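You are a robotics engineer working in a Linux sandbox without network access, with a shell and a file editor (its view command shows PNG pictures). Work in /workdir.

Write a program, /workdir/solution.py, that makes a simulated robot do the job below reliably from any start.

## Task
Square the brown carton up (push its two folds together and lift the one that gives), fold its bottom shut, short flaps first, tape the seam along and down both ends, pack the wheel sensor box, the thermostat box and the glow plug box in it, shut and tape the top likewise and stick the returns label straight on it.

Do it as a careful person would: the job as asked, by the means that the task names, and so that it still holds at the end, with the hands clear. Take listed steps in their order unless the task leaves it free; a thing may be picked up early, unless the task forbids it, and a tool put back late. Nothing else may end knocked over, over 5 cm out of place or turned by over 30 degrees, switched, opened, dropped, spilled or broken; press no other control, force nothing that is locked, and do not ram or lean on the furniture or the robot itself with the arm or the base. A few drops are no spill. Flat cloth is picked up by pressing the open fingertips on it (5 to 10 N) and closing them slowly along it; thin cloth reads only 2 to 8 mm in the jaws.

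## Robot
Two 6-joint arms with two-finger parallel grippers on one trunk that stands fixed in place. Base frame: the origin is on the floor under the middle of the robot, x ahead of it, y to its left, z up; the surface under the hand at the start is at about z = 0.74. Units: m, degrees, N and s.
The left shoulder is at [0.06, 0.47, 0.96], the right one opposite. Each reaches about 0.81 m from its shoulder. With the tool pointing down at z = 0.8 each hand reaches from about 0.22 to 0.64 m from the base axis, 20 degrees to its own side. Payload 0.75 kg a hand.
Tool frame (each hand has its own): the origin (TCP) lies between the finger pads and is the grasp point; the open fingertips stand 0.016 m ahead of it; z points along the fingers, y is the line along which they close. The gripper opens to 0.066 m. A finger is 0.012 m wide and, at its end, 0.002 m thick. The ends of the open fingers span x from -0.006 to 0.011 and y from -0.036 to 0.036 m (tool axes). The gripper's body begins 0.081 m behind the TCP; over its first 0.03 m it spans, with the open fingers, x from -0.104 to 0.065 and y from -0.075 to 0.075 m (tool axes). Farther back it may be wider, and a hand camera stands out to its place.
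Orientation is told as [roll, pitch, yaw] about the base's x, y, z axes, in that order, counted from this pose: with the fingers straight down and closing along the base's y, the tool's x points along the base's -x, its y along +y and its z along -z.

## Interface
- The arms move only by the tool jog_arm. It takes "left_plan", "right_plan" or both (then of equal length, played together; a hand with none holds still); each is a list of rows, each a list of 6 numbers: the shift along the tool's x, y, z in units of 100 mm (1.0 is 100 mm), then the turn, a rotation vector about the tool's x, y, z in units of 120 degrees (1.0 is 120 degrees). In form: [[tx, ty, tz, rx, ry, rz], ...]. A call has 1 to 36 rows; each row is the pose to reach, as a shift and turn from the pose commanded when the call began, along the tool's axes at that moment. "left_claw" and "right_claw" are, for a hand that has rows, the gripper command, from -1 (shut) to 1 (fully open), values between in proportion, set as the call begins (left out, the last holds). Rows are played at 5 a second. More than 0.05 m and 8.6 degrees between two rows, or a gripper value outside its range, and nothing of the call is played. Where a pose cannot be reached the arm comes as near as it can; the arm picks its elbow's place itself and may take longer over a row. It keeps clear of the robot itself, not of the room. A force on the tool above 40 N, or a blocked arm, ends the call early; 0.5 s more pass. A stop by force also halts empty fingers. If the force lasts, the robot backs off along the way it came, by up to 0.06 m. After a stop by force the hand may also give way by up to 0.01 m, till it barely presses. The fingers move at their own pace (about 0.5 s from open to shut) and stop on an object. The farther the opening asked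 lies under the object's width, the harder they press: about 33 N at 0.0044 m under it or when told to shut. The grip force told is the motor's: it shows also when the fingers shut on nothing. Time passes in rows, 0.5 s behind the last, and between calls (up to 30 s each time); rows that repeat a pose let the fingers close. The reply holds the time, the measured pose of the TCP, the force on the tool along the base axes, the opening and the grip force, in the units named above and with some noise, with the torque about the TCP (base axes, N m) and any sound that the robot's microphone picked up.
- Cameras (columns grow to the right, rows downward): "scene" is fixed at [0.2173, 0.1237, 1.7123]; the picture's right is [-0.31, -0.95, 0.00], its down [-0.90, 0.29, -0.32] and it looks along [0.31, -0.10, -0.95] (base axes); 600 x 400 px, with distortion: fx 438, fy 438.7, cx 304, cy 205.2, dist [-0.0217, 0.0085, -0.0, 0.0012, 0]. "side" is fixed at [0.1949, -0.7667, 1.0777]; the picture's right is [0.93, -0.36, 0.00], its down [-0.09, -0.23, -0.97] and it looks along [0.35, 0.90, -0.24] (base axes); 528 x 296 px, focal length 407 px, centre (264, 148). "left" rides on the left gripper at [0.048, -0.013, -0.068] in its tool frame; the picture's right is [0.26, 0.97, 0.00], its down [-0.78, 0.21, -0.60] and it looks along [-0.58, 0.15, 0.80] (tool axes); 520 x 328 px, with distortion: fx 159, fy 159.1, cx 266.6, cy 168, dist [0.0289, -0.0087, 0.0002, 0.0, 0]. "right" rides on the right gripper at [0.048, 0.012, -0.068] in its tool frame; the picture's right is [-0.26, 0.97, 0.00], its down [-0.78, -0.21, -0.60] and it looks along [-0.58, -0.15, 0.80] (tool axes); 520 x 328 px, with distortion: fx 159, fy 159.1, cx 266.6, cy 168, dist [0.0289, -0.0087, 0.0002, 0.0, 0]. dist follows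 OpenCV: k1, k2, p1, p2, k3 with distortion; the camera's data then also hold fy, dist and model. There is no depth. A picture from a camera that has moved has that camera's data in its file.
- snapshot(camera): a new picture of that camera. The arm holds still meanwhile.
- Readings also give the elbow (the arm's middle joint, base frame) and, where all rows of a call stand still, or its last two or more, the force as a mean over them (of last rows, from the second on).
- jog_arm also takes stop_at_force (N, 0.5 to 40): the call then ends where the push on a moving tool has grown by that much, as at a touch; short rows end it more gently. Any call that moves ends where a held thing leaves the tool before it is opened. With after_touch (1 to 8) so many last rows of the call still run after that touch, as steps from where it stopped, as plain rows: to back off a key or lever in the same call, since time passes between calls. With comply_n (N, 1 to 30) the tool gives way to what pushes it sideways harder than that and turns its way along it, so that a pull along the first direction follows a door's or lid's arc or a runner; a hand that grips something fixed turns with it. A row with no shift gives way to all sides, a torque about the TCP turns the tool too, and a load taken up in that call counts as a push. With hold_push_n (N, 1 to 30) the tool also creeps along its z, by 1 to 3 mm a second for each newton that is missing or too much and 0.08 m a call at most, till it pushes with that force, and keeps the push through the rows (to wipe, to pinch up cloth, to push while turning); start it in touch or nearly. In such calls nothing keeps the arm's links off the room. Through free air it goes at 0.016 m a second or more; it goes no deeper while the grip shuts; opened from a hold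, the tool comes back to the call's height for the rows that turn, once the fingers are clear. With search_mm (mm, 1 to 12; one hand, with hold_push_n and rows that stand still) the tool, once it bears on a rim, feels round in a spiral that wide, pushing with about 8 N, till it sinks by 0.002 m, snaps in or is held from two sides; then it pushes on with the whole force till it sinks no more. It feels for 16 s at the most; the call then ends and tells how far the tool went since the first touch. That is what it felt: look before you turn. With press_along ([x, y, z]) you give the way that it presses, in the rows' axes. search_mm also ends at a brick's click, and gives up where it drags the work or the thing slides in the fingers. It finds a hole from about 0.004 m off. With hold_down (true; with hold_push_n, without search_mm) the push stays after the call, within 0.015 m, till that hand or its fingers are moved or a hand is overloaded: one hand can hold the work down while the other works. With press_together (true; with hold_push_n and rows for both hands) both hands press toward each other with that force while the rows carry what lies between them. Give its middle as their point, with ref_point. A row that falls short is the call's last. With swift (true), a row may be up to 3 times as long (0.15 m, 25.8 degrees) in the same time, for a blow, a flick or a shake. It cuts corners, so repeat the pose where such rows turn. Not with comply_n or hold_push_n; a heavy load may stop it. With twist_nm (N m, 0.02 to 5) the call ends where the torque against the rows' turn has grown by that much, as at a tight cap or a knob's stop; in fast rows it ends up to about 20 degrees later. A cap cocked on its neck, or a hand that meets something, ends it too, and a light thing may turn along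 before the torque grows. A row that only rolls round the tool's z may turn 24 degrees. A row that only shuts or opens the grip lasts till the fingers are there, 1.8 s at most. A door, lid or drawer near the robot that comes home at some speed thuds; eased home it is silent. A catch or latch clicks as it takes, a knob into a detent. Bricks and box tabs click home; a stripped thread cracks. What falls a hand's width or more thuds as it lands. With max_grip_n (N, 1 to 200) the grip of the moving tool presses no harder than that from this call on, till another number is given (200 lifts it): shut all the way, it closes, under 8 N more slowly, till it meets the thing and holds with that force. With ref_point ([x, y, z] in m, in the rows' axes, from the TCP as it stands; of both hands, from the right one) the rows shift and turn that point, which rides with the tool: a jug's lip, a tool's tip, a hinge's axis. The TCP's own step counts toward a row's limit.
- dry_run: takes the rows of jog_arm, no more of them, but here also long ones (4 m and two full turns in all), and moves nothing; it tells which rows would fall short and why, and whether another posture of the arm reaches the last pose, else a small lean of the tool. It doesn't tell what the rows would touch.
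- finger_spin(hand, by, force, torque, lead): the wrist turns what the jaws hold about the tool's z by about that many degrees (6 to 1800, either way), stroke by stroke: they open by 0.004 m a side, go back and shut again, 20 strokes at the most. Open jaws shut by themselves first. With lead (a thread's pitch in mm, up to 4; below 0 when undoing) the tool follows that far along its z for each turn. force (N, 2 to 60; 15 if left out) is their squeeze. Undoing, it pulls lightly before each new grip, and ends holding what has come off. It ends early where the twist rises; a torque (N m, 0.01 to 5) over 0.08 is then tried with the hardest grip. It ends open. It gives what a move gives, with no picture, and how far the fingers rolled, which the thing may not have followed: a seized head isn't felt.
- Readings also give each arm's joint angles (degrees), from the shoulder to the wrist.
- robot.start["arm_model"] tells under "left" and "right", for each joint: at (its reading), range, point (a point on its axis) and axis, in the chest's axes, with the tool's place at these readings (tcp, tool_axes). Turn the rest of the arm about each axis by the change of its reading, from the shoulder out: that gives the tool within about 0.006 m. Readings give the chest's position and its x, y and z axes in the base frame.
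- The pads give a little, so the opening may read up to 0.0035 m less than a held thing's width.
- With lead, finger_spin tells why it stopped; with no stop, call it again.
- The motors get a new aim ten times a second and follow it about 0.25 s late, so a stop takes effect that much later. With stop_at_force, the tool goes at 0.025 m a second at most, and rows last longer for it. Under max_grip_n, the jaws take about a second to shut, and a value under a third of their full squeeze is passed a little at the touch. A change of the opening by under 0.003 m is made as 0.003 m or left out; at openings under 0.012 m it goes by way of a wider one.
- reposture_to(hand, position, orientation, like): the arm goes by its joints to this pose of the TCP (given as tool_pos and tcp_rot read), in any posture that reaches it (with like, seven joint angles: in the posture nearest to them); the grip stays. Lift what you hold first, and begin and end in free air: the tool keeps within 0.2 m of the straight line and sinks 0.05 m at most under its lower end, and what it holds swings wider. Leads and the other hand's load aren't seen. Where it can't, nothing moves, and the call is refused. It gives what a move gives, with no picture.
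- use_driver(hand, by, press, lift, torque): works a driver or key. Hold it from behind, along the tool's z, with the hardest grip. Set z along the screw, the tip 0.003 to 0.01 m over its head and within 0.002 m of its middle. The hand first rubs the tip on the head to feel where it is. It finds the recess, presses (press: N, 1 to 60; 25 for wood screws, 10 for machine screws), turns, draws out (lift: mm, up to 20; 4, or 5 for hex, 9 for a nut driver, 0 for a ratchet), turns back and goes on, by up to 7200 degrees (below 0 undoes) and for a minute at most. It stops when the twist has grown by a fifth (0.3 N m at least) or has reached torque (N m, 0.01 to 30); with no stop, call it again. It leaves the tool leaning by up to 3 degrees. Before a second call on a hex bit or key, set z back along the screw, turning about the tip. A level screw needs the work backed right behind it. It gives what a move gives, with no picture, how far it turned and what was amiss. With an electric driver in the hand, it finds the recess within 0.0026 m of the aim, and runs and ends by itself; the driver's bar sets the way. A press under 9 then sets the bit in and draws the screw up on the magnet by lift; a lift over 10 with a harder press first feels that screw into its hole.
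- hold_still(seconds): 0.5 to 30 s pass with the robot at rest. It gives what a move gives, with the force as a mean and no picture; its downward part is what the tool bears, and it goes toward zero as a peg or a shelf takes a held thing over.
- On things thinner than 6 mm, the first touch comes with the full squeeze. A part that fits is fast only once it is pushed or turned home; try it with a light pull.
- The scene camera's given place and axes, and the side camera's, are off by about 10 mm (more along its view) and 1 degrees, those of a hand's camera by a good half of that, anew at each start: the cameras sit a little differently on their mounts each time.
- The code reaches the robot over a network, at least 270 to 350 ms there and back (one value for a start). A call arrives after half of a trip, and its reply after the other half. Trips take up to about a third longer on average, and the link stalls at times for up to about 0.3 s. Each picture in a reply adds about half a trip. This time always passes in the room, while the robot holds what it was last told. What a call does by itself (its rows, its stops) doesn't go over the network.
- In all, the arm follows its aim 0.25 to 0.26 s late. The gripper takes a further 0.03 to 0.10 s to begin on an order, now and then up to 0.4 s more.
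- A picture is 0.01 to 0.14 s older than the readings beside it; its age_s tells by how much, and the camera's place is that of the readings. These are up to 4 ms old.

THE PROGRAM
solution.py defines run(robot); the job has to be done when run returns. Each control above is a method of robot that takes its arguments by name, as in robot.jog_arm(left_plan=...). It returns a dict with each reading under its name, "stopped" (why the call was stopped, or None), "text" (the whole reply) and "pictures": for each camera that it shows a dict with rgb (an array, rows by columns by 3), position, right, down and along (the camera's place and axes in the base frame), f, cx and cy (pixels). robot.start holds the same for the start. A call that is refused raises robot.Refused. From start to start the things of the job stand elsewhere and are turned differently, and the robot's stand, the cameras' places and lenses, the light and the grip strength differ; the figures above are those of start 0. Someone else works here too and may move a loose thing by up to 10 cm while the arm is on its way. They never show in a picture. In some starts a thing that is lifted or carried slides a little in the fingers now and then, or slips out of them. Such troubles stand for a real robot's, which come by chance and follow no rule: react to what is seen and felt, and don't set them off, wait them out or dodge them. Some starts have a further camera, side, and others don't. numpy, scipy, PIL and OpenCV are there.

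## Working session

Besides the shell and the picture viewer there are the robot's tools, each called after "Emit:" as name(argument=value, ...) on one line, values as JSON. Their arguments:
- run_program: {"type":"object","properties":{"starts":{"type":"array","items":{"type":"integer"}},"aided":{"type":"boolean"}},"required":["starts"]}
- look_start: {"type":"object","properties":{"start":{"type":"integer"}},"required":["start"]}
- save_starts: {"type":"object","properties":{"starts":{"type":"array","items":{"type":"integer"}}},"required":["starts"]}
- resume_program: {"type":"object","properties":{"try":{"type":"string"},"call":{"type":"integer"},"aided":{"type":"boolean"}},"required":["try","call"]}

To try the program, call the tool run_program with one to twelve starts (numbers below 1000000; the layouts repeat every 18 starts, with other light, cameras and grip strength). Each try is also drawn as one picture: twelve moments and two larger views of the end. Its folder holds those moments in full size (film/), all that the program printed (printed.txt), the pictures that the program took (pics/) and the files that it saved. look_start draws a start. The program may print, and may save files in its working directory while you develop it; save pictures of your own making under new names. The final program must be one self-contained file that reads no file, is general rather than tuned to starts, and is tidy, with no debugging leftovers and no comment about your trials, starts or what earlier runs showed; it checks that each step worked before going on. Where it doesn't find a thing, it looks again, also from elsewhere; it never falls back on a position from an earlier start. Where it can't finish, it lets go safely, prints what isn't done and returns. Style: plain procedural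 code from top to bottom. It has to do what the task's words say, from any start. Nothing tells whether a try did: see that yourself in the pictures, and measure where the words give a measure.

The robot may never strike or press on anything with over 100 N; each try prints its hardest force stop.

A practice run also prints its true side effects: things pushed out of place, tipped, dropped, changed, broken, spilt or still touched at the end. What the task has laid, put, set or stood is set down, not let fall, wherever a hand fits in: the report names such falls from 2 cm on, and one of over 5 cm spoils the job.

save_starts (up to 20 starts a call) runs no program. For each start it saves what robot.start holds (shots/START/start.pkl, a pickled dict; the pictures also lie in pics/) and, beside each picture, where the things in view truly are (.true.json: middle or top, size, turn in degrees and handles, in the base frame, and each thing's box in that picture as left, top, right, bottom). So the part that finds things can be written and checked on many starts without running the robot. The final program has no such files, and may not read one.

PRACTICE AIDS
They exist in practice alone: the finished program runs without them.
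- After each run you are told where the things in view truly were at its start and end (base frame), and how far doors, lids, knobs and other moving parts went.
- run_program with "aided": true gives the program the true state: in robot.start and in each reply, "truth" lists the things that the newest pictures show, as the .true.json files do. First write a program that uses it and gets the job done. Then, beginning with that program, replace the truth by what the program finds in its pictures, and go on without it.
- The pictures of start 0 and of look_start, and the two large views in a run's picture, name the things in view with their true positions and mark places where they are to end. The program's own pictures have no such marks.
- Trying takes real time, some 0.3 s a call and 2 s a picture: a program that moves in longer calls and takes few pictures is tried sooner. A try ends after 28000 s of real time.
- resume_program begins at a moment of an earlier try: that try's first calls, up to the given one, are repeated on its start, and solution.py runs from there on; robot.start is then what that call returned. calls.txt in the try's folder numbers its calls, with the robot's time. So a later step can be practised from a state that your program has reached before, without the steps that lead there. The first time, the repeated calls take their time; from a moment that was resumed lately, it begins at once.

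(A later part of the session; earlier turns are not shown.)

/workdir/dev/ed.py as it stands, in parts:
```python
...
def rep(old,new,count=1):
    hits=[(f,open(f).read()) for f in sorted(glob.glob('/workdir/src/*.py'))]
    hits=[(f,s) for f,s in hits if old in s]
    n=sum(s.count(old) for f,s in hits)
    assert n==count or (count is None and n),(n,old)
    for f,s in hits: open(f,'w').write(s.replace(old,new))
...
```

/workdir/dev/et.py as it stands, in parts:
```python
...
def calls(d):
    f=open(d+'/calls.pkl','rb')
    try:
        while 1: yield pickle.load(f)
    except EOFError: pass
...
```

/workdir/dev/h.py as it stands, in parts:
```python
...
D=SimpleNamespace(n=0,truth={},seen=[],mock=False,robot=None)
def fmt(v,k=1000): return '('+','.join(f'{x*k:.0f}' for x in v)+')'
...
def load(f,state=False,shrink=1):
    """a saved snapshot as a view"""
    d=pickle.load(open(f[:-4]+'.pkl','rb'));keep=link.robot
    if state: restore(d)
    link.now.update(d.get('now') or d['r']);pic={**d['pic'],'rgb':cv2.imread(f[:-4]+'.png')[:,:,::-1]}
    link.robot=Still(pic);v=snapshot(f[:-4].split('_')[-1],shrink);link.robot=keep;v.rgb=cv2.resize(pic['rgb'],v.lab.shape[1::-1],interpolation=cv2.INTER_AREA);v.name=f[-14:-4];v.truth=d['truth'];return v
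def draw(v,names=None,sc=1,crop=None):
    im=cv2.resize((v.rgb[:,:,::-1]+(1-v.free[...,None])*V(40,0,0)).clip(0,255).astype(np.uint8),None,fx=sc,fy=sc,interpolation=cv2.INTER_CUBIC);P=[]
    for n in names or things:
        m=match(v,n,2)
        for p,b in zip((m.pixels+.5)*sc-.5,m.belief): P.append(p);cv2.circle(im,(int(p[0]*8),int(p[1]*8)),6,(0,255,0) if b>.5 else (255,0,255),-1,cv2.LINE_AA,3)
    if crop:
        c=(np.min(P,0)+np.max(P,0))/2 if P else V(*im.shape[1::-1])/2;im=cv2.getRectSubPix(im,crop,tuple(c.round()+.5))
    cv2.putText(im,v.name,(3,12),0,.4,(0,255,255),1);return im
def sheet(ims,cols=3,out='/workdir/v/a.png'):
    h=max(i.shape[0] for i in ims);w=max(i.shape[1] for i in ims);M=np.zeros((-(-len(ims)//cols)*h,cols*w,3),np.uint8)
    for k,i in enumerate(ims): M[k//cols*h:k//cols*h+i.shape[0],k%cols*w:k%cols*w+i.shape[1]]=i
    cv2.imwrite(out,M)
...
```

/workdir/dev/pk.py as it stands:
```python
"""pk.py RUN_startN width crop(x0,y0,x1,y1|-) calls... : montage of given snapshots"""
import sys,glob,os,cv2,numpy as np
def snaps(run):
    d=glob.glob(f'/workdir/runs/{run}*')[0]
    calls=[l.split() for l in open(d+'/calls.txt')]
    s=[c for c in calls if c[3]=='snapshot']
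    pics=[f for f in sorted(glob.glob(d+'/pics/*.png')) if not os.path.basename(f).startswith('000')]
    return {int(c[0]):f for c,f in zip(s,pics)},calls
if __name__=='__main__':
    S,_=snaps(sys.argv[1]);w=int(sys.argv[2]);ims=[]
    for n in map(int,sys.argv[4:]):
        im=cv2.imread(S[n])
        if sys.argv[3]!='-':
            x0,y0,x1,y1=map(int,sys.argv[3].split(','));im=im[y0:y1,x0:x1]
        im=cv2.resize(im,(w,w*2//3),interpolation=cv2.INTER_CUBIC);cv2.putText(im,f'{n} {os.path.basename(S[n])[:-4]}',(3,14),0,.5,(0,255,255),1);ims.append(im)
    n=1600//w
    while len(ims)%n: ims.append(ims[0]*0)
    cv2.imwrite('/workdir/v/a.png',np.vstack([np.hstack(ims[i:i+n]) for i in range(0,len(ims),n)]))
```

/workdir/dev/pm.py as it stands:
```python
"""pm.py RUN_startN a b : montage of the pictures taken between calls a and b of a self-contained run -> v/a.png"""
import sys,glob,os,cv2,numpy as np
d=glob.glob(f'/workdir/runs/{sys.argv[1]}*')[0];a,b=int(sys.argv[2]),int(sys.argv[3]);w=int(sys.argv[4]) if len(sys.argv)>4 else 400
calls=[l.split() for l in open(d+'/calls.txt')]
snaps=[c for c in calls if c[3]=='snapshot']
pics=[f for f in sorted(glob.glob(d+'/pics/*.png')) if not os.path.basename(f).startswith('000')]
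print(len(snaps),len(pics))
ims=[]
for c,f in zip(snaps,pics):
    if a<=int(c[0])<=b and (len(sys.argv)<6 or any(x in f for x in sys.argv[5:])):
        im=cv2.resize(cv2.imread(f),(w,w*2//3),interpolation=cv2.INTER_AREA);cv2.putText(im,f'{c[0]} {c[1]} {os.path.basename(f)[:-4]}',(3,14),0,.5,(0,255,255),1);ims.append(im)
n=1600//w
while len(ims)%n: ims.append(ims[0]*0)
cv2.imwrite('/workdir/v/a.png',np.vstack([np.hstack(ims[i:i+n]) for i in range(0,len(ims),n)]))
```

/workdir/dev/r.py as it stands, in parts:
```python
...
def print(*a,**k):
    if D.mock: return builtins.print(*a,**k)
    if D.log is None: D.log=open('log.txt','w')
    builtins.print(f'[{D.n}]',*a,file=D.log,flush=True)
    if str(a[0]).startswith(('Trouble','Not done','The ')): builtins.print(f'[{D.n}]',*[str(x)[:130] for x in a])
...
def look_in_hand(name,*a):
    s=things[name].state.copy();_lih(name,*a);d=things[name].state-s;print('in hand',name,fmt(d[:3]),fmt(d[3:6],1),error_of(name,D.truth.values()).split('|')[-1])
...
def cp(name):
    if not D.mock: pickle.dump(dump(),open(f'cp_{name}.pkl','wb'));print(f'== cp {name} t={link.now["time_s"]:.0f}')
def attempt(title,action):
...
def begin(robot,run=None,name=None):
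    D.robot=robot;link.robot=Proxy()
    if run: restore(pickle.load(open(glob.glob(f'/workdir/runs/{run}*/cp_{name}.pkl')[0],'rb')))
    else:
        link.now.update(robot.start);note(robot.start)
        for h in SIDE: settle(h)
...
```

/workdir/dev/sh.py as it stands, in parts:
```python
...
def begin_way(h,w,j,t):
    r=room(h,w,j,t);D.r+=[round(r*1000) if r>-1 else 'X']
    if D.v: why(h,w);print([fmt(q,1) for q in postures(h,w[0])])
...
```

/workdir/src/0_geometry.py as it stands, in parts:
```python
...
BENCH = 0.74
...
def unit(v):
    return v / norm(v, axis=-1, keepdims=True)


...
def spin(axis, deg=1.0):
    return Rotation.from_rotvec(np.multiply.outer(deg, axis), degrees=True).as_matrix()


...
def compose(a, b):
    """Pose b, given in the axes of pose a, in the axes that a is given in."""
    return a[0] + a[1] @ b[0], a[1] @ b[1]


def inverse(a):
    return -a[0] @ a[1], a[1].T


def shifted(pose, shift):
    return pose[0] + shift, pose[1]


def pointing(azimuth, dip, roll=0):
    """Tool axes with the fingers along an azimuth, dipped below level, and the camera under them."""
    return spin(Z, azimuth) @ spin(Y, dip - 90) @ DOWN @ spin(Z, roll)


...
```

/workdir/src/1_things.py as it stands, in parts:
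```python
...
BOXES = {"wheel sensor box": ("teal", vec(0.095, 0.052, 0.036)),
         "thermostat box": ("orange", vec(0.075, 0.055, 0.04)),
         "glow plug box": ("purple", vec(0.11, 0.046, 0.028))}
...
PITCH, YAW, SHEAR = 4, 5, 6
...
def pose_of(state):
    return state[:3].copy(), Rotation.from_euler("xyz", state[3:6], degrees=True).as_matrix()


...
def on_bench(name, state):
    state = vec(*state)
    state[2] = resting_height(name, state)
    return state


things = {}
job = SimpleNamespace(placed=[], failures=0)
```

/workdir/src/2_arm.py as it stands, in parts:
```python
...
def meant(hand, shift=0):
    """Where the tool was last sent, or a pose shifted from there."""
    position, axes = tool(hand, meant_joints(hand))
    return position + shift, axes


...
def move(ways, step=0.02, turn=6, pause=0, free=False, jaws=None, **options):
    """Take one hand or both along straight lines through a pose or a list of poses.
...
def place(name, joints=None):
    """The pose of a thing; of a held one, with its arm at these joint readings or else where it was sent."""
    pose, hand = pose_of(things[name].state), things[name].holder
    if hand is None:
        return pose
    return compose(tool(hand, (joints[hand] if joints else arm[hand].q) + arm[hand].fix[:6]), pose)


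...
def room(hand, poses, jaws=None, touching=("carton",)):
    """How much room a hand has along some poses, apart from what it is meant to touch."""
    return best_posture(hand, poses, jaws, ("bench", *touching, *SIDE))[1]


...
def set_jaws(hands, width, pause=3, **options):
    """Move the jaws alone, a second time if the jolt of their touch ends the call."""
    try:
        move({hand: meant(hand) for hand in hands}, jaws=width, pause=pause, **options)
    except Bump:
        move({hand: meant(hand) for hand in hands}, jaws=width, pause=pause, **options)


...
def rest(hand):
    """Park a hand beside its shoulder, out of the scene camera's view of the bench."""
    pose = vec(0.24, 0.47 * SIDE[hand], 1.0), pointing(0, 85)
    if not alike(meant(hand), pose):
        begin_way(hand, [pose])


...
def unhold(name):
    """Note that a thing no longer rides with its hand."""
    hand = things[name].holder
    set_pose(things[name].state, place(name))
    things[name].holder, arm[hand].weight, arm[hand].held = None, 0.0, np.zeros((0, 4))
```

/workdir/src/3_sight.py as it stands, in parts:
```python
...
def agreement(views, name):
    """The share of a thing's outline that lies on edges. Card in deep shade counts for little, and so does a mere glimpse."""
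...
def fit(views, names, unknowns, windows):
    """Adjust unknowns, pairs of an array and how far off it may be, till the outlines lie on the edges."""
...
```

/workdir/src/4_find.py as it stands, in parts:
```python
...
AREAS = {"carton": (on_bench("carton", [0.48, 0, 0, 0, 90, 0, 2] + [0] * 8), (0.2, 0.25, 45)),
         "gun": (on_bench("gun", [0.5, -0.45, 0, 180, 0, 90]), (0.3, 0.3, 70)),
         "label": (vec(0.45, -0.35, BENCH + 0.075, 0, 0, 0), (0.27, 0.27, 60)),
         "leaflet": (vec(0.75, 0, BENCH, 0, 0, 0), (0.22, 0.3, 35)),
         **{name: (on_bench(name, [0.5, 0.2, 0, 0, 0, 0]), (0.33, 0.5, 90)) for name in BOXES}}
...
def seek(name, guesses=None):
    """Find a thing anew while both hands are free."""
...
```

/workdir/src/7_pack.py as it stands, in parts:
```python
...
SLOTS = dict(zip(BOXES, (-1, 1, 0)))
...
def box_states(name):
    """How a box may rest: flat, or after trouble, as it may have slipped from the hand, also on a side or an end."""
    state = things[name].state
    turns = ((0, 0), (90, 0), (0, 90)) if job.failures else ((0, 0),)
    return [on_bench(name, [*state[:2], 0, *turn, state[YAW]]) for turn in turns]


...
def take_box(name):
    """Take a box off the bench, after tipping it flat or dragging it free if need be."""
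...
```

```bash
cd /workdir && cat dev/r.py dev/stub.sh dev/lg.sh && sed -n 1,75p src/5_carton.py
```

```text
"""run harness: logs to log.txt, saves snapshots and checkpoints, compares estimates with the truth"""
exec(open('/workdir/dev/h.py').read())
import builtins
D.trace=();D.cams=('left','right');D.names=['carton'];D.log=None;D.save=True;D.step=0;D.tag=0
def print(*a,**k):
    if D.mock: return builtins.print(*a,**k)
    if D.log is None: D.log=open('log.txt','w')
    builtins.print(f'[{D.n}]',*a,file=D.log,flush=True)
    if str(a[0]).startswith(('Trouble','Not done','The ')): builtins.print(f'[{D.n}]',*[str(x)[:130] for x in a])
def note(r):
    for t in r.get('truth') or []: D.truth[t['name']]=t
    if 'truth' in r: D.seen=[t['name'] for t in r['truth']]
def stack(tb=None): return '>'.join(f'{f.name}:{f.lineno}' for f in (traceback.extract_tb(tb) if tb else traceback.extract_stack()) if '/src/' in f.filename and f.name not in('call','follow','move','attempt','work_through','run','snapshot','begin_way'))
class Proxy:
    def __getattr__(s,name):
        if name in('start','Refused'): return getattr(D.robot,name)
        def f(**k):
            r=getattr(D.robot,name)(**k);D.n+=1
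            if D.mock: return r
            if name=='snapshot':
                note(r);D.last=r.get('truth') or []
                if D.save:
                    c=k['camera'];p=r['pictures'][c];cv2.imwrite(f's{D.n:03d}_{c}.png',p['rgb'][:,:,::-1]);link.now.update(r)
                    pickle.dump(dict(dump(),pic={k:v for k,v in p.items() if k!='rgb'},truth=r.get('truth')),open(f's{D.n:03d}_{c}.pkl','wb'))
            else:
                extra=[l[:330] for l in r['text'].split('\n') if not l.startswith(('time_s','left_','right_','chest','left joints','right joints','stops so far'))]
                pickle.dump((D.n,name,stack(),k,{a:b for a,b in r.items() if a not in('pictures','truth')}),open('calls.pkl','ab'))
                print('  .',stack(),*[f"{h[0]}F={fmt(r[h+'_contact_force'],1)} o={r[h+'_opening']*1000:.1f}" for h in SIDE if h+'_plan' in k],*extra)
                if any(t in stack() for t in D.trace):
                    T=[];link.now.update(r)
                    for c in D.cams: s.snapshot(camera=c);T+=D.last
                    print('     true',*[error_of(n,T).split('|')[-1] for n in D.names],*[f'{h[0]}tip={fmt(actual(h)[0]+actual(h)[1][:,2]*.016)}' for h in SIDE])
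            return r
        return f
def error_of(name,truth):
    s=things[name].state
    if name=='carton':
        t=true_state(truth,s);return fs(s)+' | true '+fs(t)
    T={t['name']:t for t in truth};p,R=place(name)
    t=T.get({'label':'returns label','gun':'red tape gun'}.get(name,name))
    if name=='gun': p=p+R@GUNC
    return f"{fmt(p)} {heading(R[:,0]):.0f}"+(f" | true-est {fmt(V(*t['centre'])-p)} yaw {wrap(t['yaw']-heading(R[:,0]),90):.0f} tilt {t['tilt']}" if t else '')
GUNC=V(.1402,.05,0)
_snapshot,_locate,_attempt,_lih,_scan,_best=snapshot,locate,attempt,look_in_hand,scan_flaps,best_posture
def snapshot(camera,*a):
    v=_snapshot(camera,*a);v.truth=getattr(D,'last',[]);return v
def locate(views,name,*a):
    t=time.process_time();ok=_locate(views,name,*a)
    if ok or 'keep_track' not in stack(): print('look',name,''.join(v.camera[0] for v in views),f'{agreement(views,name):.2f}' if ok else 'FAIL',error_of(name,sum((v.truth for v in views),[])),f'{time.process_time()-t:.0f}s')
    return ok
def scan_flaps(views,flaps):
    _scan(views,flaps);print('scan',error_of('carton',sum((v.truth for v in views),[])))
def look_in_hand(name,*a):
    s=things[name].state.copy();_lih(name,*a);d=things[name].state-s;print('in hand',name,fmt(d[:3]),fmt(d[3:6],1),error_of(name,D.truth.values()).split('|')[-1])
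_share,_inside=tape_share,look_inside
def tape_share(views,a,b,facing):
    r=_share(views,a,b,facing);D.shares=getattr(D,'shares',[])[-2:]+[r]
    if facing[2] and len(views)>1: print('tape',D.shares)
    return r
def look_inside(names):
    _inside(names)
    if not D.mock:
        m,a=level_frame(true_state(D.truth.values(),things['carton'].state))
        print('inside',*[fmt(in_carton(n).mean(0)[:2])+'/'+(fmt((D.truth[n]['centre']-m)@a-Z*in_carton(n).mean(0)) if n in D.truth else '') for n in names],fmt(middle_gap()) if len(names)>1 else '')
def best_posture(hand,poses,*a,**k):
    r=_best(hand,poses,*a,**k)
    if r[1]<-.004 and sys._getframe(1).f_code.co_name=='begin_way': print('NO POSTURE',hand,r[1]);why(hand,poses)
    return r
def cp(name):
    if not D.mock: pickle.dump(dump(),open(f'cp_{name}.pkl','wb'));print(f'== cp {name} t={link.now["time_s"]:.0f}')
def attempt(title,action):
    titles=[t for t,_ in STEPS]
    if title in titles and D.step!=titles.index(title): D.step=titles.index(title);cp(D.step)
    def traced():
        try: action()
        except Trouble as e:
            print('raised at',stack(e.__traceback__))
            if not D.mock:
                T=[];cp(f't{D.n}')
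                for c in ['scene',*SIDE]+['side']*('side' in D.robot.start.get('pictures',{})): link.robot.snapshot(camera=c);T+=D.last
                if 'carton' in things: print('state',error_of('carton',T))
            raise
    return _attempt(title,traced)
def begin(robot,run=None,name=None):
    D.robot=robot;link.robot=Proxy()
    if run: restore(pickle.load(open(glob.glob(f'/workdir/runs/{run}*/cp_{name}.pkl')[0],'rb')))
    else:
        link.now.update(robot.start);note(robot.start)
        for h in SIDE: settle(h)
def go(robot,run=None,first=0,last=None,tries=4):
    global TRIES
    TRIES=tries;begin(robot,run,first);D.step=first
    work_through(STEPS[first:last])
    if last: cp(last)
def at(robot,f):
    """take up the state saved with a snapshot"""
    D.robot=robot;link.robot=Proxy();restore(pickle.load(open(glob.glob(f'/workdir/runs/{f}_*.pkl')[0],'rb')));D.truth={}
def retry(robot,run,name,first,last=None):
    """go on after a trouble"""
    begin(robot,run,name);D.step=first;attempt('backing off',back_off)
    for job.failures in (1,2,3):
        if attempt(*STEPS[first]): return work_through(STEPS[first+1:last or first+1])
        attempt('backing off',back_off)
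def true_gun(g,m,a):
    """roller place and the gun's z axis in the carton's level axes"""
    c=V(*g['centre']);h=V(*g['handles'][0]);from scipy.optimize import least_squares
    def axes(p): return a@spin(Z,p[0])@spin(Y,p[1])@np.c_[vec(0,cos(p[2]),sin(p[2])),vec(0,-sin(p[2]),cos(p[2])),X]
    def res(p):
        R=axes(p);return np.r_[(R@vec(.0938,-.017,0)-(h-c))*1000,wrap(heading(R[:,0])-g['yaw']-180)*np.hypot(*R[:2,0]),np.degrees(np.arccos(-R[2,2]))-g['tilt']]
    p=least_squares(res,[0,0,60.]).x
    return (c-axes(p)@GUNC-m)@a-Z*LID,p
_guide=guide_roller
def guide_roller(*stops,**k):
    _guide(*stops,**k)
    if not D.mock and len(stops)>1 and len(stops[-1])>5:
        link.robot.snapshot(camera='scene');T={t['name']:t for t in D.last}
        if 'red tape gun' in T:
            r,p=true_gun(T['red tape gun'],*level_frame(true_state(D.last,things['carton'].state)))
            print('press',stops[-1][2],fmt(r),fmt(p,1),k,'rip' in link.heard,f"g={link.now['right_finger_force']:.0f} tq={gravity('right',arm['right'].q)[1]:.1f}")
#!/bin/bash
# stub.sh 'body of run'
printf "exec(open('/workdir/dev/r.py').read())\ndef run(robot):\n    global TRIES\n    %s\n" "$1" > /workdir/solution.py
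#!/bin/bash
# lg.sh RUN_startN FROM TO [all]: compact log between two calls
for f in /workdir/runs/$1*/log.txt; do echo "# $f" | sed 's/.workdir.runs.//'; awk -v a=${2:-0} -v b=${3:-9999} '{n=substr($1,2)+0; if(n>=a&&n<=b)print}' $f | grep -E "${4:-^\[[0-9]+\] [a-zA-Z=]|^\[[0-9]+\]    [0-9 ]|heard|stopped}" | grep -v "Not done\|rip$" | sed 's/ 0\/0\/0\/0//g; s/ [?0]\/[?0]\/[?0]\/[?0]//g; s/ [?90]*\/[?90]*\/[?90]*\/[?90]*\( \|$\)/\1/g; s/  */ /g; s/ | true (?,?,?) ? ? ? ?/ |/; s/ [0-9]s$//; s/look //; s/ box//' | cut -c1-190; done
# ---------------------------------------------------------------- squaring and turning the carton

# Where the carton stands (x, y, yaw) while it is folded, taped, packed and labelled.
WORK = (0.433, -0.051, 38.5)


def level_frame(state):
    """The carton's middle, and level axes with y along its seam."""
    return state[:3].copy(), spin(Z, state[YAW])


def upper_flaps():
    return FLAPS[round(cos(things["carton"].state[PITCH]))]


def sheared(state, angle):
    """The state of the lying carton once its short walls have swung to an angle."""
    other = state.copy()
    other[:3] += spin(Z, state[YAW])[:, 1] * WIDE / 2 * (cos(state[SHEAR]) - cos(angle))
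    other[SHEAR] = angle
    return on_bench("carton", other)


def pin_pose(state, inward, height, dip=43):
    """The left fingertips, flat, at the edge of the lying carton's lowest flap."""
    middle, axes = level_frame(sheared(state, 90))
    spot = vec(-LONG_HINGE - FLAP + inward, -0.035, BENCH + height - middle[2])
    return compose((middle, axes), tip_at(spot, pointing(-27, dip, -90), y=0.002))


def lifting_way(state, first, last, gap=0.0):
    """The right fingers' way as they push the right fold toward the left one and lift it."""
    middle, axes = level_frame(sheared(state, 90))
    way = []
    for angle in np.linspace(first, last, 1 + int(abs(last - first) / 4)):
        lean = np.interp(angle, (0, 20, 60, 90), (3, 15, 50, 55))
        fold = spin(X, -angle) @ vec(np.interp(angle, (60, 90), (0, 0.035)), -0.167, -0.004)
        press = vec(0, np.interp(angle, (2, 15), (0.003, 0.015)), np.interp(angle, (2, 30), (0.01, 0.003)))
        spot = vec(-0.07, -0.123, -WIDE / 2) + fold + spin(X, -max(angle, 90 - lean)) @ (press - Z * gap)
        way.append(compose((middle, axes), tip_at(spot, pointing(90, 90 - lean), x=-0.006)))
    return way


def squaring_ways(state):
    beside = lifting_way(state, state[SHEAR], state[SHEAR], 0.016)
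    return {"left": [pin_pose(state, -0.016, 0.04, 47), pin_pose(state, -0.015, -0.003, 47), pin_pose(state, -0.015, 0.009)],
            "right": [shifted(beside[0], Z * 0.06)] + beside + lifting_way(state, state[SHEAR], 133)[::5]}


def room_to_square(state):
    """How much room there is for the hands and for the flat carton itself."""
    middle, axes = level_frame(state)
    spots = middle + np.array(list(product(np.linspace(-0.137, 0.137, 9), np.linspace(-0.205, 0.205, 13), [0.01]))) @ axes.T
    return min(*[room(hand, way, 0, ("carton", *BOXES)) for hand, way in squaring_ways(state).items()],
               *[(distance(spots, block).min() - 0.009) / 2 for name in ("gun", "feeder", "leaflet") for block in blocks(name)])


def dragging_way(hand, start, end, axes, turn=0):
    """Fingertips press on a spot and drag it to another. They aim beyond both, as the arm gives, more so at long reach."""
    sink = Z * np.interp(norm((start - shoulder(hand))[:2]), (0.27, 0.55), (0.006, 0.012))
    beyond = end + (end - start) * 0.01 / max(norm(end - start), 0.008)
    spots = [start + Z * 0.05, start - sink, beyond - sink, end - sink / 3, end + Z * 0.05]
    return [tip_at(spot, spin(Z, turn * (k > 1)) @ axes, x=0.006) for k, spot in enumerate(spots)]


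def drag(name, hand, jaws, stroke):
    """Drag a thing with one hand. stroke gives the spot to press on, its shift and its turn."""
    def plan():
        spot, shift, turn = stroke()
        leans = product(heading(spot - shoulder(hand)) - turn / 2 + vec(0, 30, -30), (60, 80, 50, 40))
        return {hand: roomiest(hand, [dragging_way(hand, spot, spot + shift, pointing(*lean), turn) for lean in leans], jaws, [name])}

    move(approach(name, plan, jaws), step=0.008, free=True)
    _, shift, turn = stroke()
    things[name].state += np.r_[shift, 0, 0, turn]
```

```bash
cd /workdir
python3 - <<'E'
import pickle,glob,numpy as np
for f in sorted(glob.glob('runs/*/calls.pkl')):
    if int(f.split('/')[1][:3])<96: continue
    C=[]
    with open(f,'rb') as h:
        try:
            while 1: C.append(pickle.load(h))
        except Exception: pass
    for i,(n,name,st,k,r) in enumerate(C):
        if r.get('stopped') and 'held thing' in r['stopped']:
            hand='left' if 'left hand' in r['stopped'] else 'right'
            g=max([j for j in range(i+1) if 'grip:' in C[j][2]] or [0])
            p0=np.array(C[g][4][hand+'_tool_pos']);p=np.array(r[hand+'_tool_pos'])
            print(f.split('/')[1],n,'>'.join(s.split(':')[0] for s in st.split('>'))[-45:],hand[0],'calls',i-g,'dt %.1f'%(r['time_s']-C[g][4]['time_s']),'d',np.round((p-p0)*1000),'at',np.round(p*1000))
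E
```

```text
096_start209 292 pack>take_box l calls 1 dt 2.2 d [-2. -5. 77.] at [282. 310. 849.]
096_start209 381 pack>take_box l calls 1 dt 2.4 d [-1. -3. 75.] at [409. 435. 847.]
096_start212 279 pack>take_box l calls 1 dt 2.9 d [-2. -0. 75.] at [395. 404. 846.]
096_start212 351 pack>take_box l calls 1 dt 2.7 d [ 2. -2. 79.] at [525. 363. 848.]
099_start264 279 pack>put_in>approach>travel>swing l calls 2 dt 3.8 d [ 3. -3. 81.] at [454. 397. 853.]
099_start264 294 pack>put_in>approach>travel>swing l calls 2 dt 5.8 d [  40. -163.  167.] at [491. 238. 938.]
099_start267 293 pack>take_box l calls 1 dt 3.3 d [-2. -4. 77.] at [405. 374. 848.]
099_start268 478 seal>put_gun_back>swing r calls 25 dt 105.1 d [-66.  -3. 173.] at [ 551. -371.  934.]
109_start264 318 pack>take_box l calls 1 dt 2.3 d [ 1. -2. 79.] at [450. 185. 851.]
112_start264 322 pack>take_box l calls 1 dt 2.9 d [ 2. -1. 81.] at [461. 185. 855.]
113_start261 289 pack>take_box l calls 1 dt 2.4 d [ 1.  1. 76.] at [482. 368. 852.]
113_start268 536 seal>put_gun_back>swing r calls 25 dt 103.4 d [-67.  -1. 165.] at [ 559. -386.  926.]
113_start270 292 pack>take_box l calls 1 dt 2.6 d [ 1. -2. 81.] at [513. 346. 859.]
118_start286 340 pack>take_box l calls 1 dt 2.6 d [ 2. -1. 78.] at [591. 296. 846.]
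118_start288 272 pack>put_in>approach>travel>swing l calls 2 dt 4.5 d [ 38. -55. 116.] at [404. 242. 886.]
126_start314 269 pack>take_box l calls 1 dt 2.3 d [-1. -0. 75.] at [350. 371. 844.]
126_start317 440 seal>take_gun>swing r calls 3 dt 6.9 d [-58.  -7. 151.] at [ 427. -385.  913.]
126_start318 304 pack>take_box l calls 1 dt 2.4 d [-1. -2. 77.] at [438. 315. 854.]
126_start318 363 pack>take_box l calls 1 dt 2.7 d [ 3.  0. 81.] at [585. 322. 856.]
130_start325 270 pack>take_box l calls 1 dt 2.2 d [ 1. -0. 78.] at [366. 326. 847.]
130_start400 334 pack>put_in>approach>travel>swing l calls 2 dt 5.9 d [ -29. -239.  212.] at [508.  85. 982.]
141_start602 323 pack>take_box l calls 1 dt 2.9 d [-0. -1. 76.] at [476. 398. 847.]
154_start294 270 pack>take_box l calls 1 dt 2.6 d [-0.  2. 77.] at [367. 305. 849.]
154_start609 316 pack>take_box l calls 1 dt 2.2 d [-1. -1. 78.] at [470. 303. 850.]
```

```bash
cd /workdir && grep -n "def alike" -A4 src/0_geometry.py && grep -n "def pointing" -A8 src/0_geometry.py && cat dev/ed.py && grep -h "== cp [678]" runs/154_start60[678]/log.txt && python3 - <<'E'
import sys
sys.path.insert(0,'/workdir/dev')
from ed import rep
rep('''    """Settle a thing's state on the edges near it, and tell how well it then agrees with the views."""
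    state = things[name].state
    creases = 2 * (state[SHEAR:] < [180] + [80] * 8) * (state[SHEAR] > 10) if name == "carton" else []
    fit(views, [name], [(state, [0.01, 0.01, 0, 0, 0, 5, *creases])], (8, 5, 3, 2))
    return agreement(views, name)
''','''    """Settle a thing's state on the edges near it, and tell how well it then agrees with the views.

    A box that is tilted rests on something: its height and tilt are open too, so it has to agree the better.
    """
    state = things[name].state
    if name in BOXES and (state[3:YAW] % 90).any():
        fit(views, [name], [(state, [0.015, 0.015, 0.01, 10, 10, 8])], (16, 12, 8, 5, 3, 2))
        return agreement(views, name) - 0.1
    creases = 2 * (state[SHEAR:] < [180] + [80] * 8) * (state[SHEAR] > 10) if name == "carton" else []
    fit(views, [name], [(state, [0.01, 0.01, 0, 0, 0, 5, *creases])], (8, 5, 3, 2))
    return agreement(views, name)
''')
rep('''    state, height = things[name].state, BOXES[name][1][2] / 2 + (-0.004 if SLOTS[name] else 0.003)
    poses = [(state[:3] + Z * height, pointing(state[YAW] + turn, 70)) for turn in (0, 180)]
    ways = [[shifted(pose, Z * 0.055), pose] for pose in poses]
''','''    height = BOXES[name][1][2] / 2 + (-0.004 if SLOTS[name] else 0.003)
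    ways = [[compose(place(name), (Z * (height + above), pointing(turn, 70))) for above in (0.055, 0)] for turn in (0, 180)]
''')
rep('''            return middle + Z * (middle[2] - BENCH) - unit(shift) * 0.006, shift, 0''','''            return middle + Z * BOXES[name][1][2] / 2 - unit(shift) * 0.006, shift, 0''')
rep('''    """How a box may rest: flat, or after trouble, as it may have slipped from the hand, also on a side or an end."""
    state = things[name].state
    turns = ((0, 0), (90, 0), (0, 90)) if job.failures else ((0, 0),)
    return [on_bench(name, [*state[:2], 0, *turn, state[YAW]]) for turn in turns]


def lies_flat(name):
    return not things[name].state[3:YAW].any()
''','''    """How a box may rest: flat; after trouble, as it may have slipped from the hand, also on a side, an end or another box."""
    state, rests = things[name].state, [(0, 0, 0)]
    if job.failures > 0:
        rests += [(0, 90, 0), (0, 0, 90)]
    if job.failures > 1:
        rests += [(0.028, 1, 0), (0.04, 1, 0), (0, 25, 0), (0, -25, 0), (0, 45, 0), (0, -45, 0), (0, 0, 25), (0, 0, -25)]
    return [on_bench(name, [*state[:2], 0, *tilt, state[YAW]]) + np.r_[Z * raised, 0, 0, 0] for raised, *tilt in rests]


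def lies_flat(name):
    """Whether a box has a broad face up, more or less."""
    return place(name)[1][2, 2] > 0.4
''')
E
cat > dev/perch.py <<'E'
"""stage a box dropped on another and take it again"""
exec(open('/workdir/dev/r.py').read())
def error_of(name,truth,_e=error_of):
    s=things[name].state
    return _e(name,truth)+(f' est tilt {s[3]:.0f},{s[4]:.0f}' if name in BOXES else '')
def stage(robot,run,cpn,name,others,seed,count):
    begin(robot,run,cpn);D.step=cpn;dice=np.random.default_rng(seed)
    def get():
        rest('right');seek(name,box_states(name));take_box(name)
    get()
    for k in range(count):
        other=others[k%len(others)];job.failures=0
        p,R=place(other);size=BOXES[other][1]
        for _ in range(200):
            off=dice.uniform(-1,1,3)*(size/2+.016)*[1,1,0]
            if (abs(off[:2])<size[:2]/2-.006).all(): continue
            spot=p+R@off;spot[2]=BENCH+size[2]+BOXES[name][1][2]/2+.025
            pose=compose((spot,spin(Z,dice.uniform(0,360))),inverse(pose_of(things[name].state)))
            if room('left',[pose],None,[other])>.005: break
        begin_way('left',[pose],None,[other]);unhold(name);set_jaws(['left'],.066);move({'left':meant('left',Z*.04)},free=True)
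        things[name].state[2:YAW]=AREAS[name][0][2:YAW]
        cp(f'p{k}');print('The box is dropped',k,other,fmt(off))
        for job.failures in range(1,5):
            if attempt('x',get):
                try: look_in_hand(name)
                except Trouble as e: print('Trouble',e)
                print('The box is taken',job.failures);break
            attempt('backing off',back_off)
        else: return
E
cat > solution.py <<'E'
exec(open('/workdir/dev/perch.py').read())
def run(robot): stage(robot,'154_start606',6,'wheel sensor box',['thermostat box','glow plug box'],1,8)
E
```

```text
64:def alike(a, b, leeway=1.0):
65-    return norm(a[0] - b[0]) < 0.014 * leeway and norm(turn_between(a[1], b[1])) < 10 * leeway
66-
67-
68-def blend(a, b, share):
85:def pointing(azimuth, dip, roll=0):
86-    """Tool axes with the fingers along an azimuth, dipped below level, and the camera under them."""
87-    return spin(Z, azimuth) @ spin(Y, dip - 90) @ DOWN @ spin(Z, roll)
88-
89-
90-def tip_at(point, axes, x=0.0, y=0.0):
91-    """The tool pose that puts the spot (x, y) of the fingertips' plane on a point."""
92-    return point - axes @ vec(x, y, 0.016), axes
import glob
def rep(old,new,count=1):
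    hits=[(f,open(f).read()) for f in sorted(glob.glob('/workdir/src/*.py'))]
    hits=[(f,s) for f,s in hits if old in s]
    n=sum(s.count(old) for f,s in hits)
    assert n==count or (count is None and n),(n,old)
    for f,s in hits: open(f,'w').write(s.replace(old,new))
def func(name,new):
    """replace a top-level function"""
    import re
    for f in sorted(glob.glob('/workdir/src/*.py')):
        s=open(f).read();m=re.search(rf'^def {name}\(.*?(?=^\n\n\S|\Z)',s,re.S|re.M)
        if m:
            open(f,'w').write(s[:m.start()]+(new.strip('\n')+'\n'+s[m.end():] if new else s[m.end()+2:]));return
    raise KeyError(name)
[263] == cp 6 t=663
[292] == cp 7 t=742
[315] == cp 8 t=807
[300] == cp 6 t=748
[322] == cp 7 t=808
[342] == cp 8 t=866
[264] == cp 6 t=682
[297] == cp 7 t=768
[320] == cp 8 t=832
```

```bash
cd /workdir && cat > solution.py <<'E'
exec(open('/workdir/dev/perch.py').read())
def run(robot):
    W,T,G=BOXES
    jobs={663:('154_start606',6,W,[T,G],1,8),808:('154_start607',7,T,[G],2,8)}
    stage(robot,*jobs[min(jobs,key=lambda t:abs(t-robot.start['time_s']))])
E
```

```text
(no output)
```

Emit:
resume_program(try="154_start606", call=263, aided=true)

```text
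start 606: the program ran to its end; ended at 782 s after 49 calls; force stops 0; side effects: none; picture: runs/156_start606/film.png
truly, at the start (base frame, m): brown carton middle [0.48, 0.065, 0.742], turned -90.0 degrees; wheel sensor box middle [0.428, 0.38, 0.758], turned -163.0 degrees; brown carton inside top [0.435, 0.065, 0.828], turned -90.0 degrees; thermostat box middle [0.455, 0.254, 0.76], turned 81.0 degrees; glow plug box middle [0.575, 0.259, 0.754], turned -76.0 degrees; returns label middle [0.405, -0.33, 0.815], turned -90.0 degrees; brown carton back bottom flap middle [0.386, -0.105, 0.752], turned to 0.0 degrees (shut 90.0, open 0.0); brown carton left bottom flap middle [0.39, 0.1, 0.749], turned to 0.0 degrees (shut 90.0, open 0.0); brown carton left wall middle [0.48, 0.1, 0.749], turned to 2.0 degrees (shut 90.0, open 0.0); brown carton front bottom flap middle [0.386, 0.065, 0.742], turned to 0.0 degrees (shut 90.0, open 0.0); brown carton back wall middle [0.48, -0.105, 0.752], turned to 178.0 degrees (shut 90.0, open 0.0); brown carton left top flap middle [0.57, 0.1, 0.749], turned to 0.0 degrees (shut 90.0, open 0.0); brown carton front top flap middle [0.574, 0.065, 0.742], turned to 0.0 degrees (shut 90.0, open 0.0); label feeder middle [0.431, -0.33, 0.777], turned -90.0 degrees; brown carton back top flap middle [0.574, -0.105, 0.752], turned to 0.0 degrees (shut 90.0, open 0.0); brown carton right top flap middle [0.57, -0.14, 0.745], turned to -0.0 degrees (shut 90.0, open 0.0)
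truly, at the end (base frame, m): brown carton middle [0.499, 0.002, 0.792], turned -53.0 degrees; wheel sensor box middle [0.443, 0.264, 0.777], turned -87.0 degrees; brown carton inside top [0.43, -0.05, 0.748], turned -53.0 degrees; thermostat box middle [0.418, 0.346, 0.76], turned 92.0 degrees; glow plug box middle [0.58, 0.312, 0.754], turned -84.0 degrees; returns label middle [0.405, -0.33, 0.815], turned -90.0 degrees; brown carton left top flap middle [0.357, 0.044, 0.882], turned to 0.1 degrees (shut 90.0, open 0.0); brown carton left wall middle [0.357, 0.044, 0.792], turned to 87.8 degrees (shut 90.0, open 0.0); brown carton front top flap middle [0.498, 0.002, 0.886], turned to 0.7 degrees (shut 90.0, open 0.0); brown carton left bottom flap middle [0.385, 0.011, 0.746], turned to 89.9 degrees (shut 90.0, open 0.0); brown carton front bottom flap middle [0.464, -0.024, 0.742], turned to 90.1 degrees (shut 90.0, open 0.0); label feeder middle [0.431, -0.33, 0.777], turned -90.0 degrees; brown carton back bottom flap middle [0.399, -0.082, 0.742], turned to 90.2 degrees (shut 90.0, open 0.0); brown carton back top flap middle [0.365, -0.107, 0.886], turned to 1.2 degrees (shut 90.0, open 0.0); brown carton back wall middle [0.364, -0.108, 0.792], turned to 92.2 degrees (shut 90.0, open 0.0); brown carton right bottom flap middle [0.478, -0.116, 0.746], turned to 89.9 degrees (shut 90.0, open 0.0)
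truly, parts that move: brown carton back bottom flap turns from 90 (shut) to 0 (open) degrees: 0 at the start, 0 to 90.3 on the way, 90.2 at the end; brown carton left bottom flap turns from 90 (shut) to 0 (open) degrees: 0 at the start, -0.7 to 147.9 on the way, 89.9 at the end; brown carton left wall turns from 90 (shut) to 0 (open) degrees: 2 at the start, 2 to 134.6 on the way, 87.8 at the end; brown carton front bottom flap turns from 90 (shut) to 0 (open) degrees: 0 at the start, -0.3 to 90.3 on the way, 90.1 at the end; brown carton back wall turns from 90 (shut) to 0 (open) degrees: 178 at the start, 45.4 to 178 on the way, 92.2 at the end; brown carton left top flap turns from 90 (shut) to 0 (open) degrees: 0 at the start, -0.7 to 1.8 on the way, 0.1 at the end; brown carton front top flap turns from 90 (shut) to 0 (open) degrees: 0 at the start, 0 to 13.5 on the way, 0.7 at the end; brown carton back top flap turns from 90 (shut) to 0 (open) degrees: 0 at the start, -3 to 1.6 on the way, 1.2 at the end
[282] The box is dropped 0 thermostat box (-39,-8,-0)
[296] Trouble while x: the left hand has no room or reach for its work.
[301] Trouble while x: the left hand has no room or reach for its work.
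[306] Trouble while x: the left hand has no room or reach for its work.
[311] Trouble while x: the left hand has no room or reach for its work.
```

```bash
cd /workdir && cut -c1-230 runs/156_start606/log.txt | sed -n 14,60p; python3 dev/pk.py 156_start606 520 - 284 285 286 2>&1 | tail -1; grep snapshot runs/156_start606/calls.txt | tail -25 | awk '{printf $1" "}'; ls runs/156_start606/*.png | xargs -n1 basename | tr '\n' ' '
```

```text
[280]   . travel:361>swing:183 lF=(8,-2,-4) o=50.9
[281]   . set_jaws:370 lF=(5,-0,-2) o=65.9
[282]   .  lF=(0,-1,-4) o=65.9
[282] == cp p0 t=714
[282] The box is dropped 0 thermostat box (-39,-8,-0)
[283] look wheel sensor box s 0.70 (475,267,758) 84 | true-est (-9,-15,29) yaw 6 tilt 47 est tilt 0,0 3s
[284]   . take_box:90>drag:73>approach:128>set_jaws:370 lF=(-2,-0,-4) o=14.9
[285]   . take_box:90>drag:73>approach:128>travel:361>swing:183 lF=(-6,2,1) o=14.9
[287] look wheel sensor box sl 0.60 (476,251,758) 81 | true-est (-8,-5,25) yaw 8 tilt 38 est tilt 0,0 1s
[288]   . take_box:90>drag:73>approach:128>travel:361>swing:183 lF=(-7,5,1) o=14.9
[290] look wheel sensor box sl 0.59 (473,252,758) 87 | true-est (-5,-7,25) yaw 2 tilt 38 est tilt 0,0 1s
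[291]   . take_box:90>drag:73 lF=(-0,0,-4) o=14.9
[293] look wheel sensor box sl 0.59 (449,273,758) 87 | true-est (-6,-9,19) yaw 6 tilt 27 est tilt 0,0 3s
[293] NO POSTURE left -0.010120551493724685
[293]    4 (429,257,841) (32,15,138,193,23,172) thermostat box0 0.051
[293] raised at take_box:90>drag:73>approach:128
[293] == cp t293 t=731
[296] state (433,-50,792) 0 360 38 88 90/90/90/90 0/0/0/1 | true (431,-53,792) 0 360 38 88 90/90/90/90 0/?/1/1
[296] Trouble while x: the left hand has no room or reach for its work.
[297]   . back_off:42
[298] look wheel sensor box s 0.70 (449,275,758) 88 | true-est (-6,-11,19) yaw 5 tilt 27 est tilt 0,0 10s
[298] NO POSTURE left -0.010092013886425534
[298]    1 (446,280,783) (38,27,126,-99,26,135) thermostat box0 -0.01
[298] raised at take_box:90>drag:73>approach:128
[298] == cp t298 t=740
[301] state (433,-50,792) 0 360 38 88 90/90/90/90 0/0/0/1 | true (431,-53,792) 0 360 38 88 90/90/90/90 0/?/1/1
[301] Trouble while x: the left hand has no room or reach for its work.
[302]   . back_off:42
[303] look wheel sensor box s 0.71 (449,275,758) 88 | true-est (-6,-11,19) yaw 5 tilt 27 est tilt 0,0 10s
[303] NO POSTURE left -0.010092006245821607
[303]    4 (429,258,841) (32,15,138,193,23,172) thermostat box0 0.05
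[303] raised at take_box:90>drag:73>approach:128
[303] == cp t303 t=754
[306] state (433,-50,792) 0 360 38 88 90/90/90/90 0/0/0/1 | true (431,-53,792) 0 360 38 88 90/90/90/90 0/?/1/1
[306] Trouble while x: the left hand has no room or reach for its work.
[307]   . back_off:42
[308] look wheel sensor box s 0.71 (449,275,758) 89 | true-est (-6,-11,19) yaw 4 tilt 27 est tilt 0,0 10s
[308] NO POSTURE left -0.01009060508733537
[308]    4 (429,258,841) (32,15,138,193,23,172) thermostat box0 0.051
[308] raised at take_box:90>drag:73>approach:128
[308] == cp t308 t=768
[311] state (433,-50,792) 0 360 38 88 90/90/90/90 0/0/0/1 | true (431,-53,792) 0 360 38 88 90/90/90/90 0/?/1/1
[311] Trouble while x: the left hand has no room or reach for its work.
[312]   . back_off:42
KeyError: 284
272 275 276 283 286 287 289 290 292 293 294 295 296 298 299 300 301 303 304 305 306 308 309 310 311 film.png s265_scene.png s268_scene.png s269_left.png s271_scene.png s272_left.png s275_scene.png s276_left.png s283_scene.png s286_scene.png s287_left.png s289_scene.png s290_left.png s292_scene.png s293_left.png s294_scene.png s295_left.png s296_right.png s298_scene.png s299_scene.png s300_left.png s301_right.png s303_scene.png s304_scene.png s305_left.png s306_right.png s308_scene.png s309_scene.png s310_left.png s311_right.png 
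```

```bash
cd /workdir && python3 dev/pm.py 156_start606 283 296 400 scene left; cat dev/h.py | head -70
```

```text
128 30
"""dev harness: executes src/*.py in this namespace, adds truth helpers"""
import glob,pickle,os,sys,copy,traceback,time
for _f in sorted(glob.glob('/workdir/src/*.py')): exec(compile(open(_f).read(),_f,'exec'))
np.set_printoptions(precision=4,suppress=True,linewidth=200)
V=vec
D=SimpleNamespace(n=0,truth={},seen=[],mock=False,robot=None)
def fmt(v,k=1000): return '('+','.join(f'{x*k:.0f}' for x in v)+')'
def dump():
    return dict(tints={c:(np.median(t,0),len(t)) for c,t in tints.items()},n=D.n,truth=D.truth,seen=D.seen,now={k:v for k,v in link.now.items() if k not in('pictures','truth')},arm=arm,scene_fix=scene_fix,
        things={k:{**vars(t),'shape':None} for k,t in things.items()},job=globals().get('job'))
def restore(st):
    D.n=st['n'];link.now.update(st['now']);D.truth=st['truth'];D.seen=st['seen'];arm.update(st['arm']);scene_fix[:]=st['scene_fix'];things.clear()
    for k,t in st['things'].items(): things[k]=SimpleNamespace(**{'home':getattr(st.get('job'),'gun_home',None) if k=='gun' else None,**t,'shape':SHAPES[k]})
    for h in SIDE:
        if isinstance(arm[h].aim,tuple): arm[h].aim=posture_near(h,arm[h].aim,arm[h].q)
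    for c in tints:
        m,n=st.get('tints',{}).get(c,(BROWN,1));tints[c]=[m]*min(n,2000)
    if st.get('job'): vars(job).update(vars(st['job']))
class Still:
    def __init__(s,pic): s.pic=pic
    def snapshot(s,camera): return dict(pictures={camera:s.pic},text='')
def load(f,state=False,shrink=1):
    """a saved snapshot as a view"""
    d=pickle.load(open(f[:-4]+'.pkl','rb'));keep=link.robot
    if state: restore(d)
    link.now.update(d.get('now') or d['r']);pic={**d['pic'],'rgb':cv2.imread(f[:-4]+'.png')[:,:,::-1]}
    link.robot=Still(pic);v=snapshot(f[:-4].split('_')[-1],shrink);link.robot=keep;v.rgb=cv2.resize(pic['rgb'],v.lab.shape[1::-1],interpolation=cv2.INTER_AREA);v.name=f[-14:-4];v.truth=d['truth'];return v
def draw(v,names=None,sc=1,crop=None):
    im=cv2.resize((v.rgb[:,:,::-1]+(1-v.free[...,None])*V(40,0,0)).clip(0,255).astype(np.uint8),None,fx=sc,fy=sc,interpolation=cv2.INTER_CUBIC);P=[]
    for n in names or things:
        m=match(v,n,2)
        for p,b in zip((m.pixels+.5)*sc-.5,m.belief): P.append(p);cv2.circle(im,(int(p[0]*8),int(p[1]*8)),6,(0,255,0) if b>.5 else (255,0,255),-1,cv2.LINE_AA,3)
    if crop:
        c=(np.min(P,0)+np.max(P,0))/2 if P else V(*im.shape[1::-1])/2;im=cv2.getRectSubPix(im,crop,tuple(c.round()+.5))
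    cv2.putText(im,v.name,(3,12),0,.4,(0,255,255),1);return im
def sheet(ims,cols=3,out='/workdir/v/a.png'):
    h=max(i.shape[0] for i in ims);w=max(i.shape[1] for i in ims);M=np.zeros((-(-len(ims)//cols)*h,cols*w,3),np.uint8)
    for k,i in enumerate(ims): M[k//cols*h:k//cols*h+i.shape[0],k%cols*w:k%cols*w+i.shape[1]]=i
    cv2.imwrite(out,M)
def why(hand,poses,all=False):
    q=None;L=[]
    for i,p in enumerate(poses):
        ps=postures(hand,p)
        if not ps: L.append((-1,i,'out of reach',fmt(p[0]),round(norm(p[0]-p[1]@LINKS[5]-shoulder(hand)),3)));continue
        q=ps[0] if q is None else posture_near(hand,p,q)
        N=gapnames();g=gaps(hand,q[None])[0]+[n.startswith(('carton','bench','other')) for n in N]
        L.append((min(g.min(),min((q-LOW).min()-4,(HIGH-q).min()-4,q[2]-22,abs(q[4])-5)/100),i,fmt(p[0]),fmt(q,1),N[g.argmin()],round(g.min(),3)))
    for l in L if all else [min(L)]: print('  ',*l[1:])
def gapnames(): return [n+str(i) for n in [*FIXTURES,*[n for n in things if not things[n].holder]] for i,b in enumerate(blocks(n))]+['trunk','base','other']
def true_state(truth,like):
    """carton state from a truth list (nan where unseen)"""
    T={t['name']:t for t in truth};s=np.full(15,np.nan)
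    W=[n for n in T if n.endswith(' wall')];F=[n for n in T if 'flap' in n and('front' in n or 'back' in n)]
    for i,(e,f) in enumerate(product(('bottom','top'),('left','right','back','front'))): s[7+i]=T.get(f'brown carton {f} {e} flap',{}).get('now',np.nan)
    if W: s[6]=a=T[W[0]]['now'] if 'back' not in W[0] else 180-T[W[0]]['now']
    if W and F:
        u=-unit(V(*T[W[0]]['axis']));n=F[0];d=unit(V(*T[n]['axis']))*(1 if ('front' in n)==('bottom' in n) else -1)
        e=unit(np.cross(u,d));d=np.cross(e,u);C=[V(*T[n]['centre'])+k*(e*(.0018+.085*sin(a))-d*.085*cos(a)) for n,k in(('brown carton',1),('brown carton back wall',-1)) if n in T]
        C+=[V(*T[n]['centre'])-k*(d*(.12+.0018*sin(a))+e*.0018*cos(a)) for n,k in(('brown carton left wall',1),('brown carton right wall',-1)) if n in T]
        s[:3]=np.mean(C,0);s[5]=heading(d)-90;s[3]=np.degrees(np.arcsin(d[2]));l=u@spin(Z,s[5]);s[4]=np.degrees(np.arctan2(l[0],l[2]))
        s[4:6]=like[4:6]+wrap(s[4:6]-like[4:6])
    return s
def fs(s): return (fmt(s[:3])+' '+' '.join(f'{x+.01:.0f}' for x in s[3:7])+' '+' '.join('/'.join(f'{x+.01:.0f}' for x in s[k]) for k in FLAPS.values())).replace('nan','?').replace('-0','0')Traceback (most recent call last):
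  File "/workdir/dev/pm.py", line 14, in <module>
    cv2.imwrite('/workdir/v/a.png',np.vstack([np.hstack(ims[i:i+n]) for i in range(0,len(ims),n)]))
                                   ~~~~~~~~~^^^^^^^^^^^^^^^^^^^^^^^^^^^^^^^^^^^^^^^^^^^^^^^^^^^^^^
    return _nx.concatenate(arrs, 0, dtype=dtype, casting=casting)
           ~~~~~~~~~~~~~~~^^^^^^^^^^^^^^^^^^^^^^^^^^^^^^^^^^^^^^^
ValueError: need at least one array to concatenate
```

View /workdir/v/a.png

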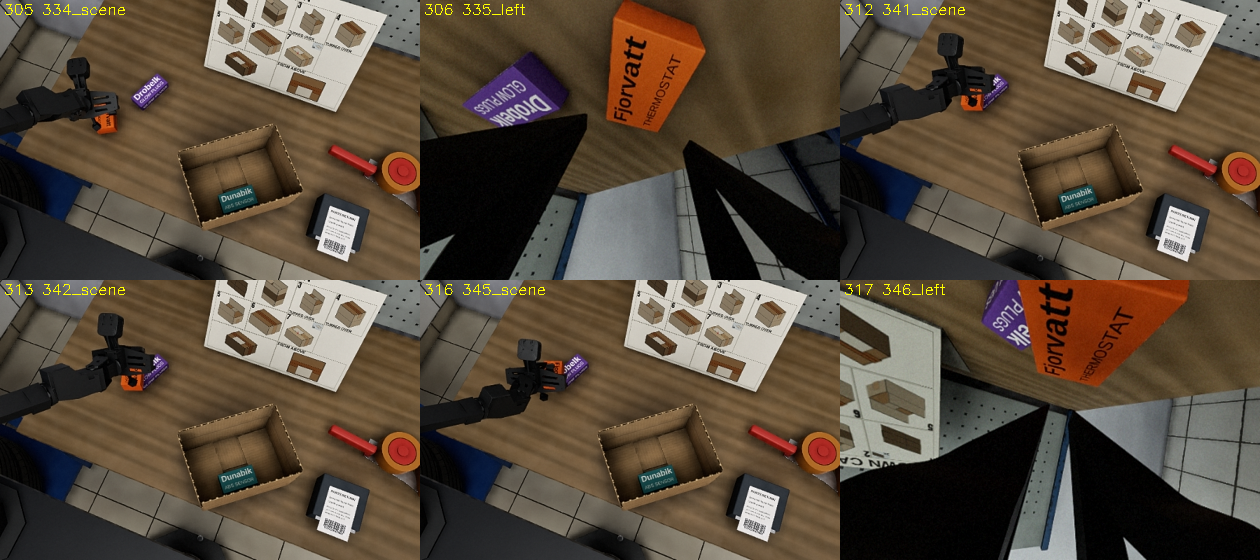

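```bash
cd /workdir && python3 - <<'E'
exec(open('/workdir/dev/h.py').read())
ims=[]
for n in '283_scene 286_scene 287_left 290_left 292_scene 293_left 298_scene 300_left'.split():
    v=load(f'runs/156_start606/s{n}.png',True)
    ims.append(draw(v,list(BOXES)[:2],3 if 'scene' in n else 1,(400,300)))
sheet(ims,4)
E
```

```text
(no output)
```

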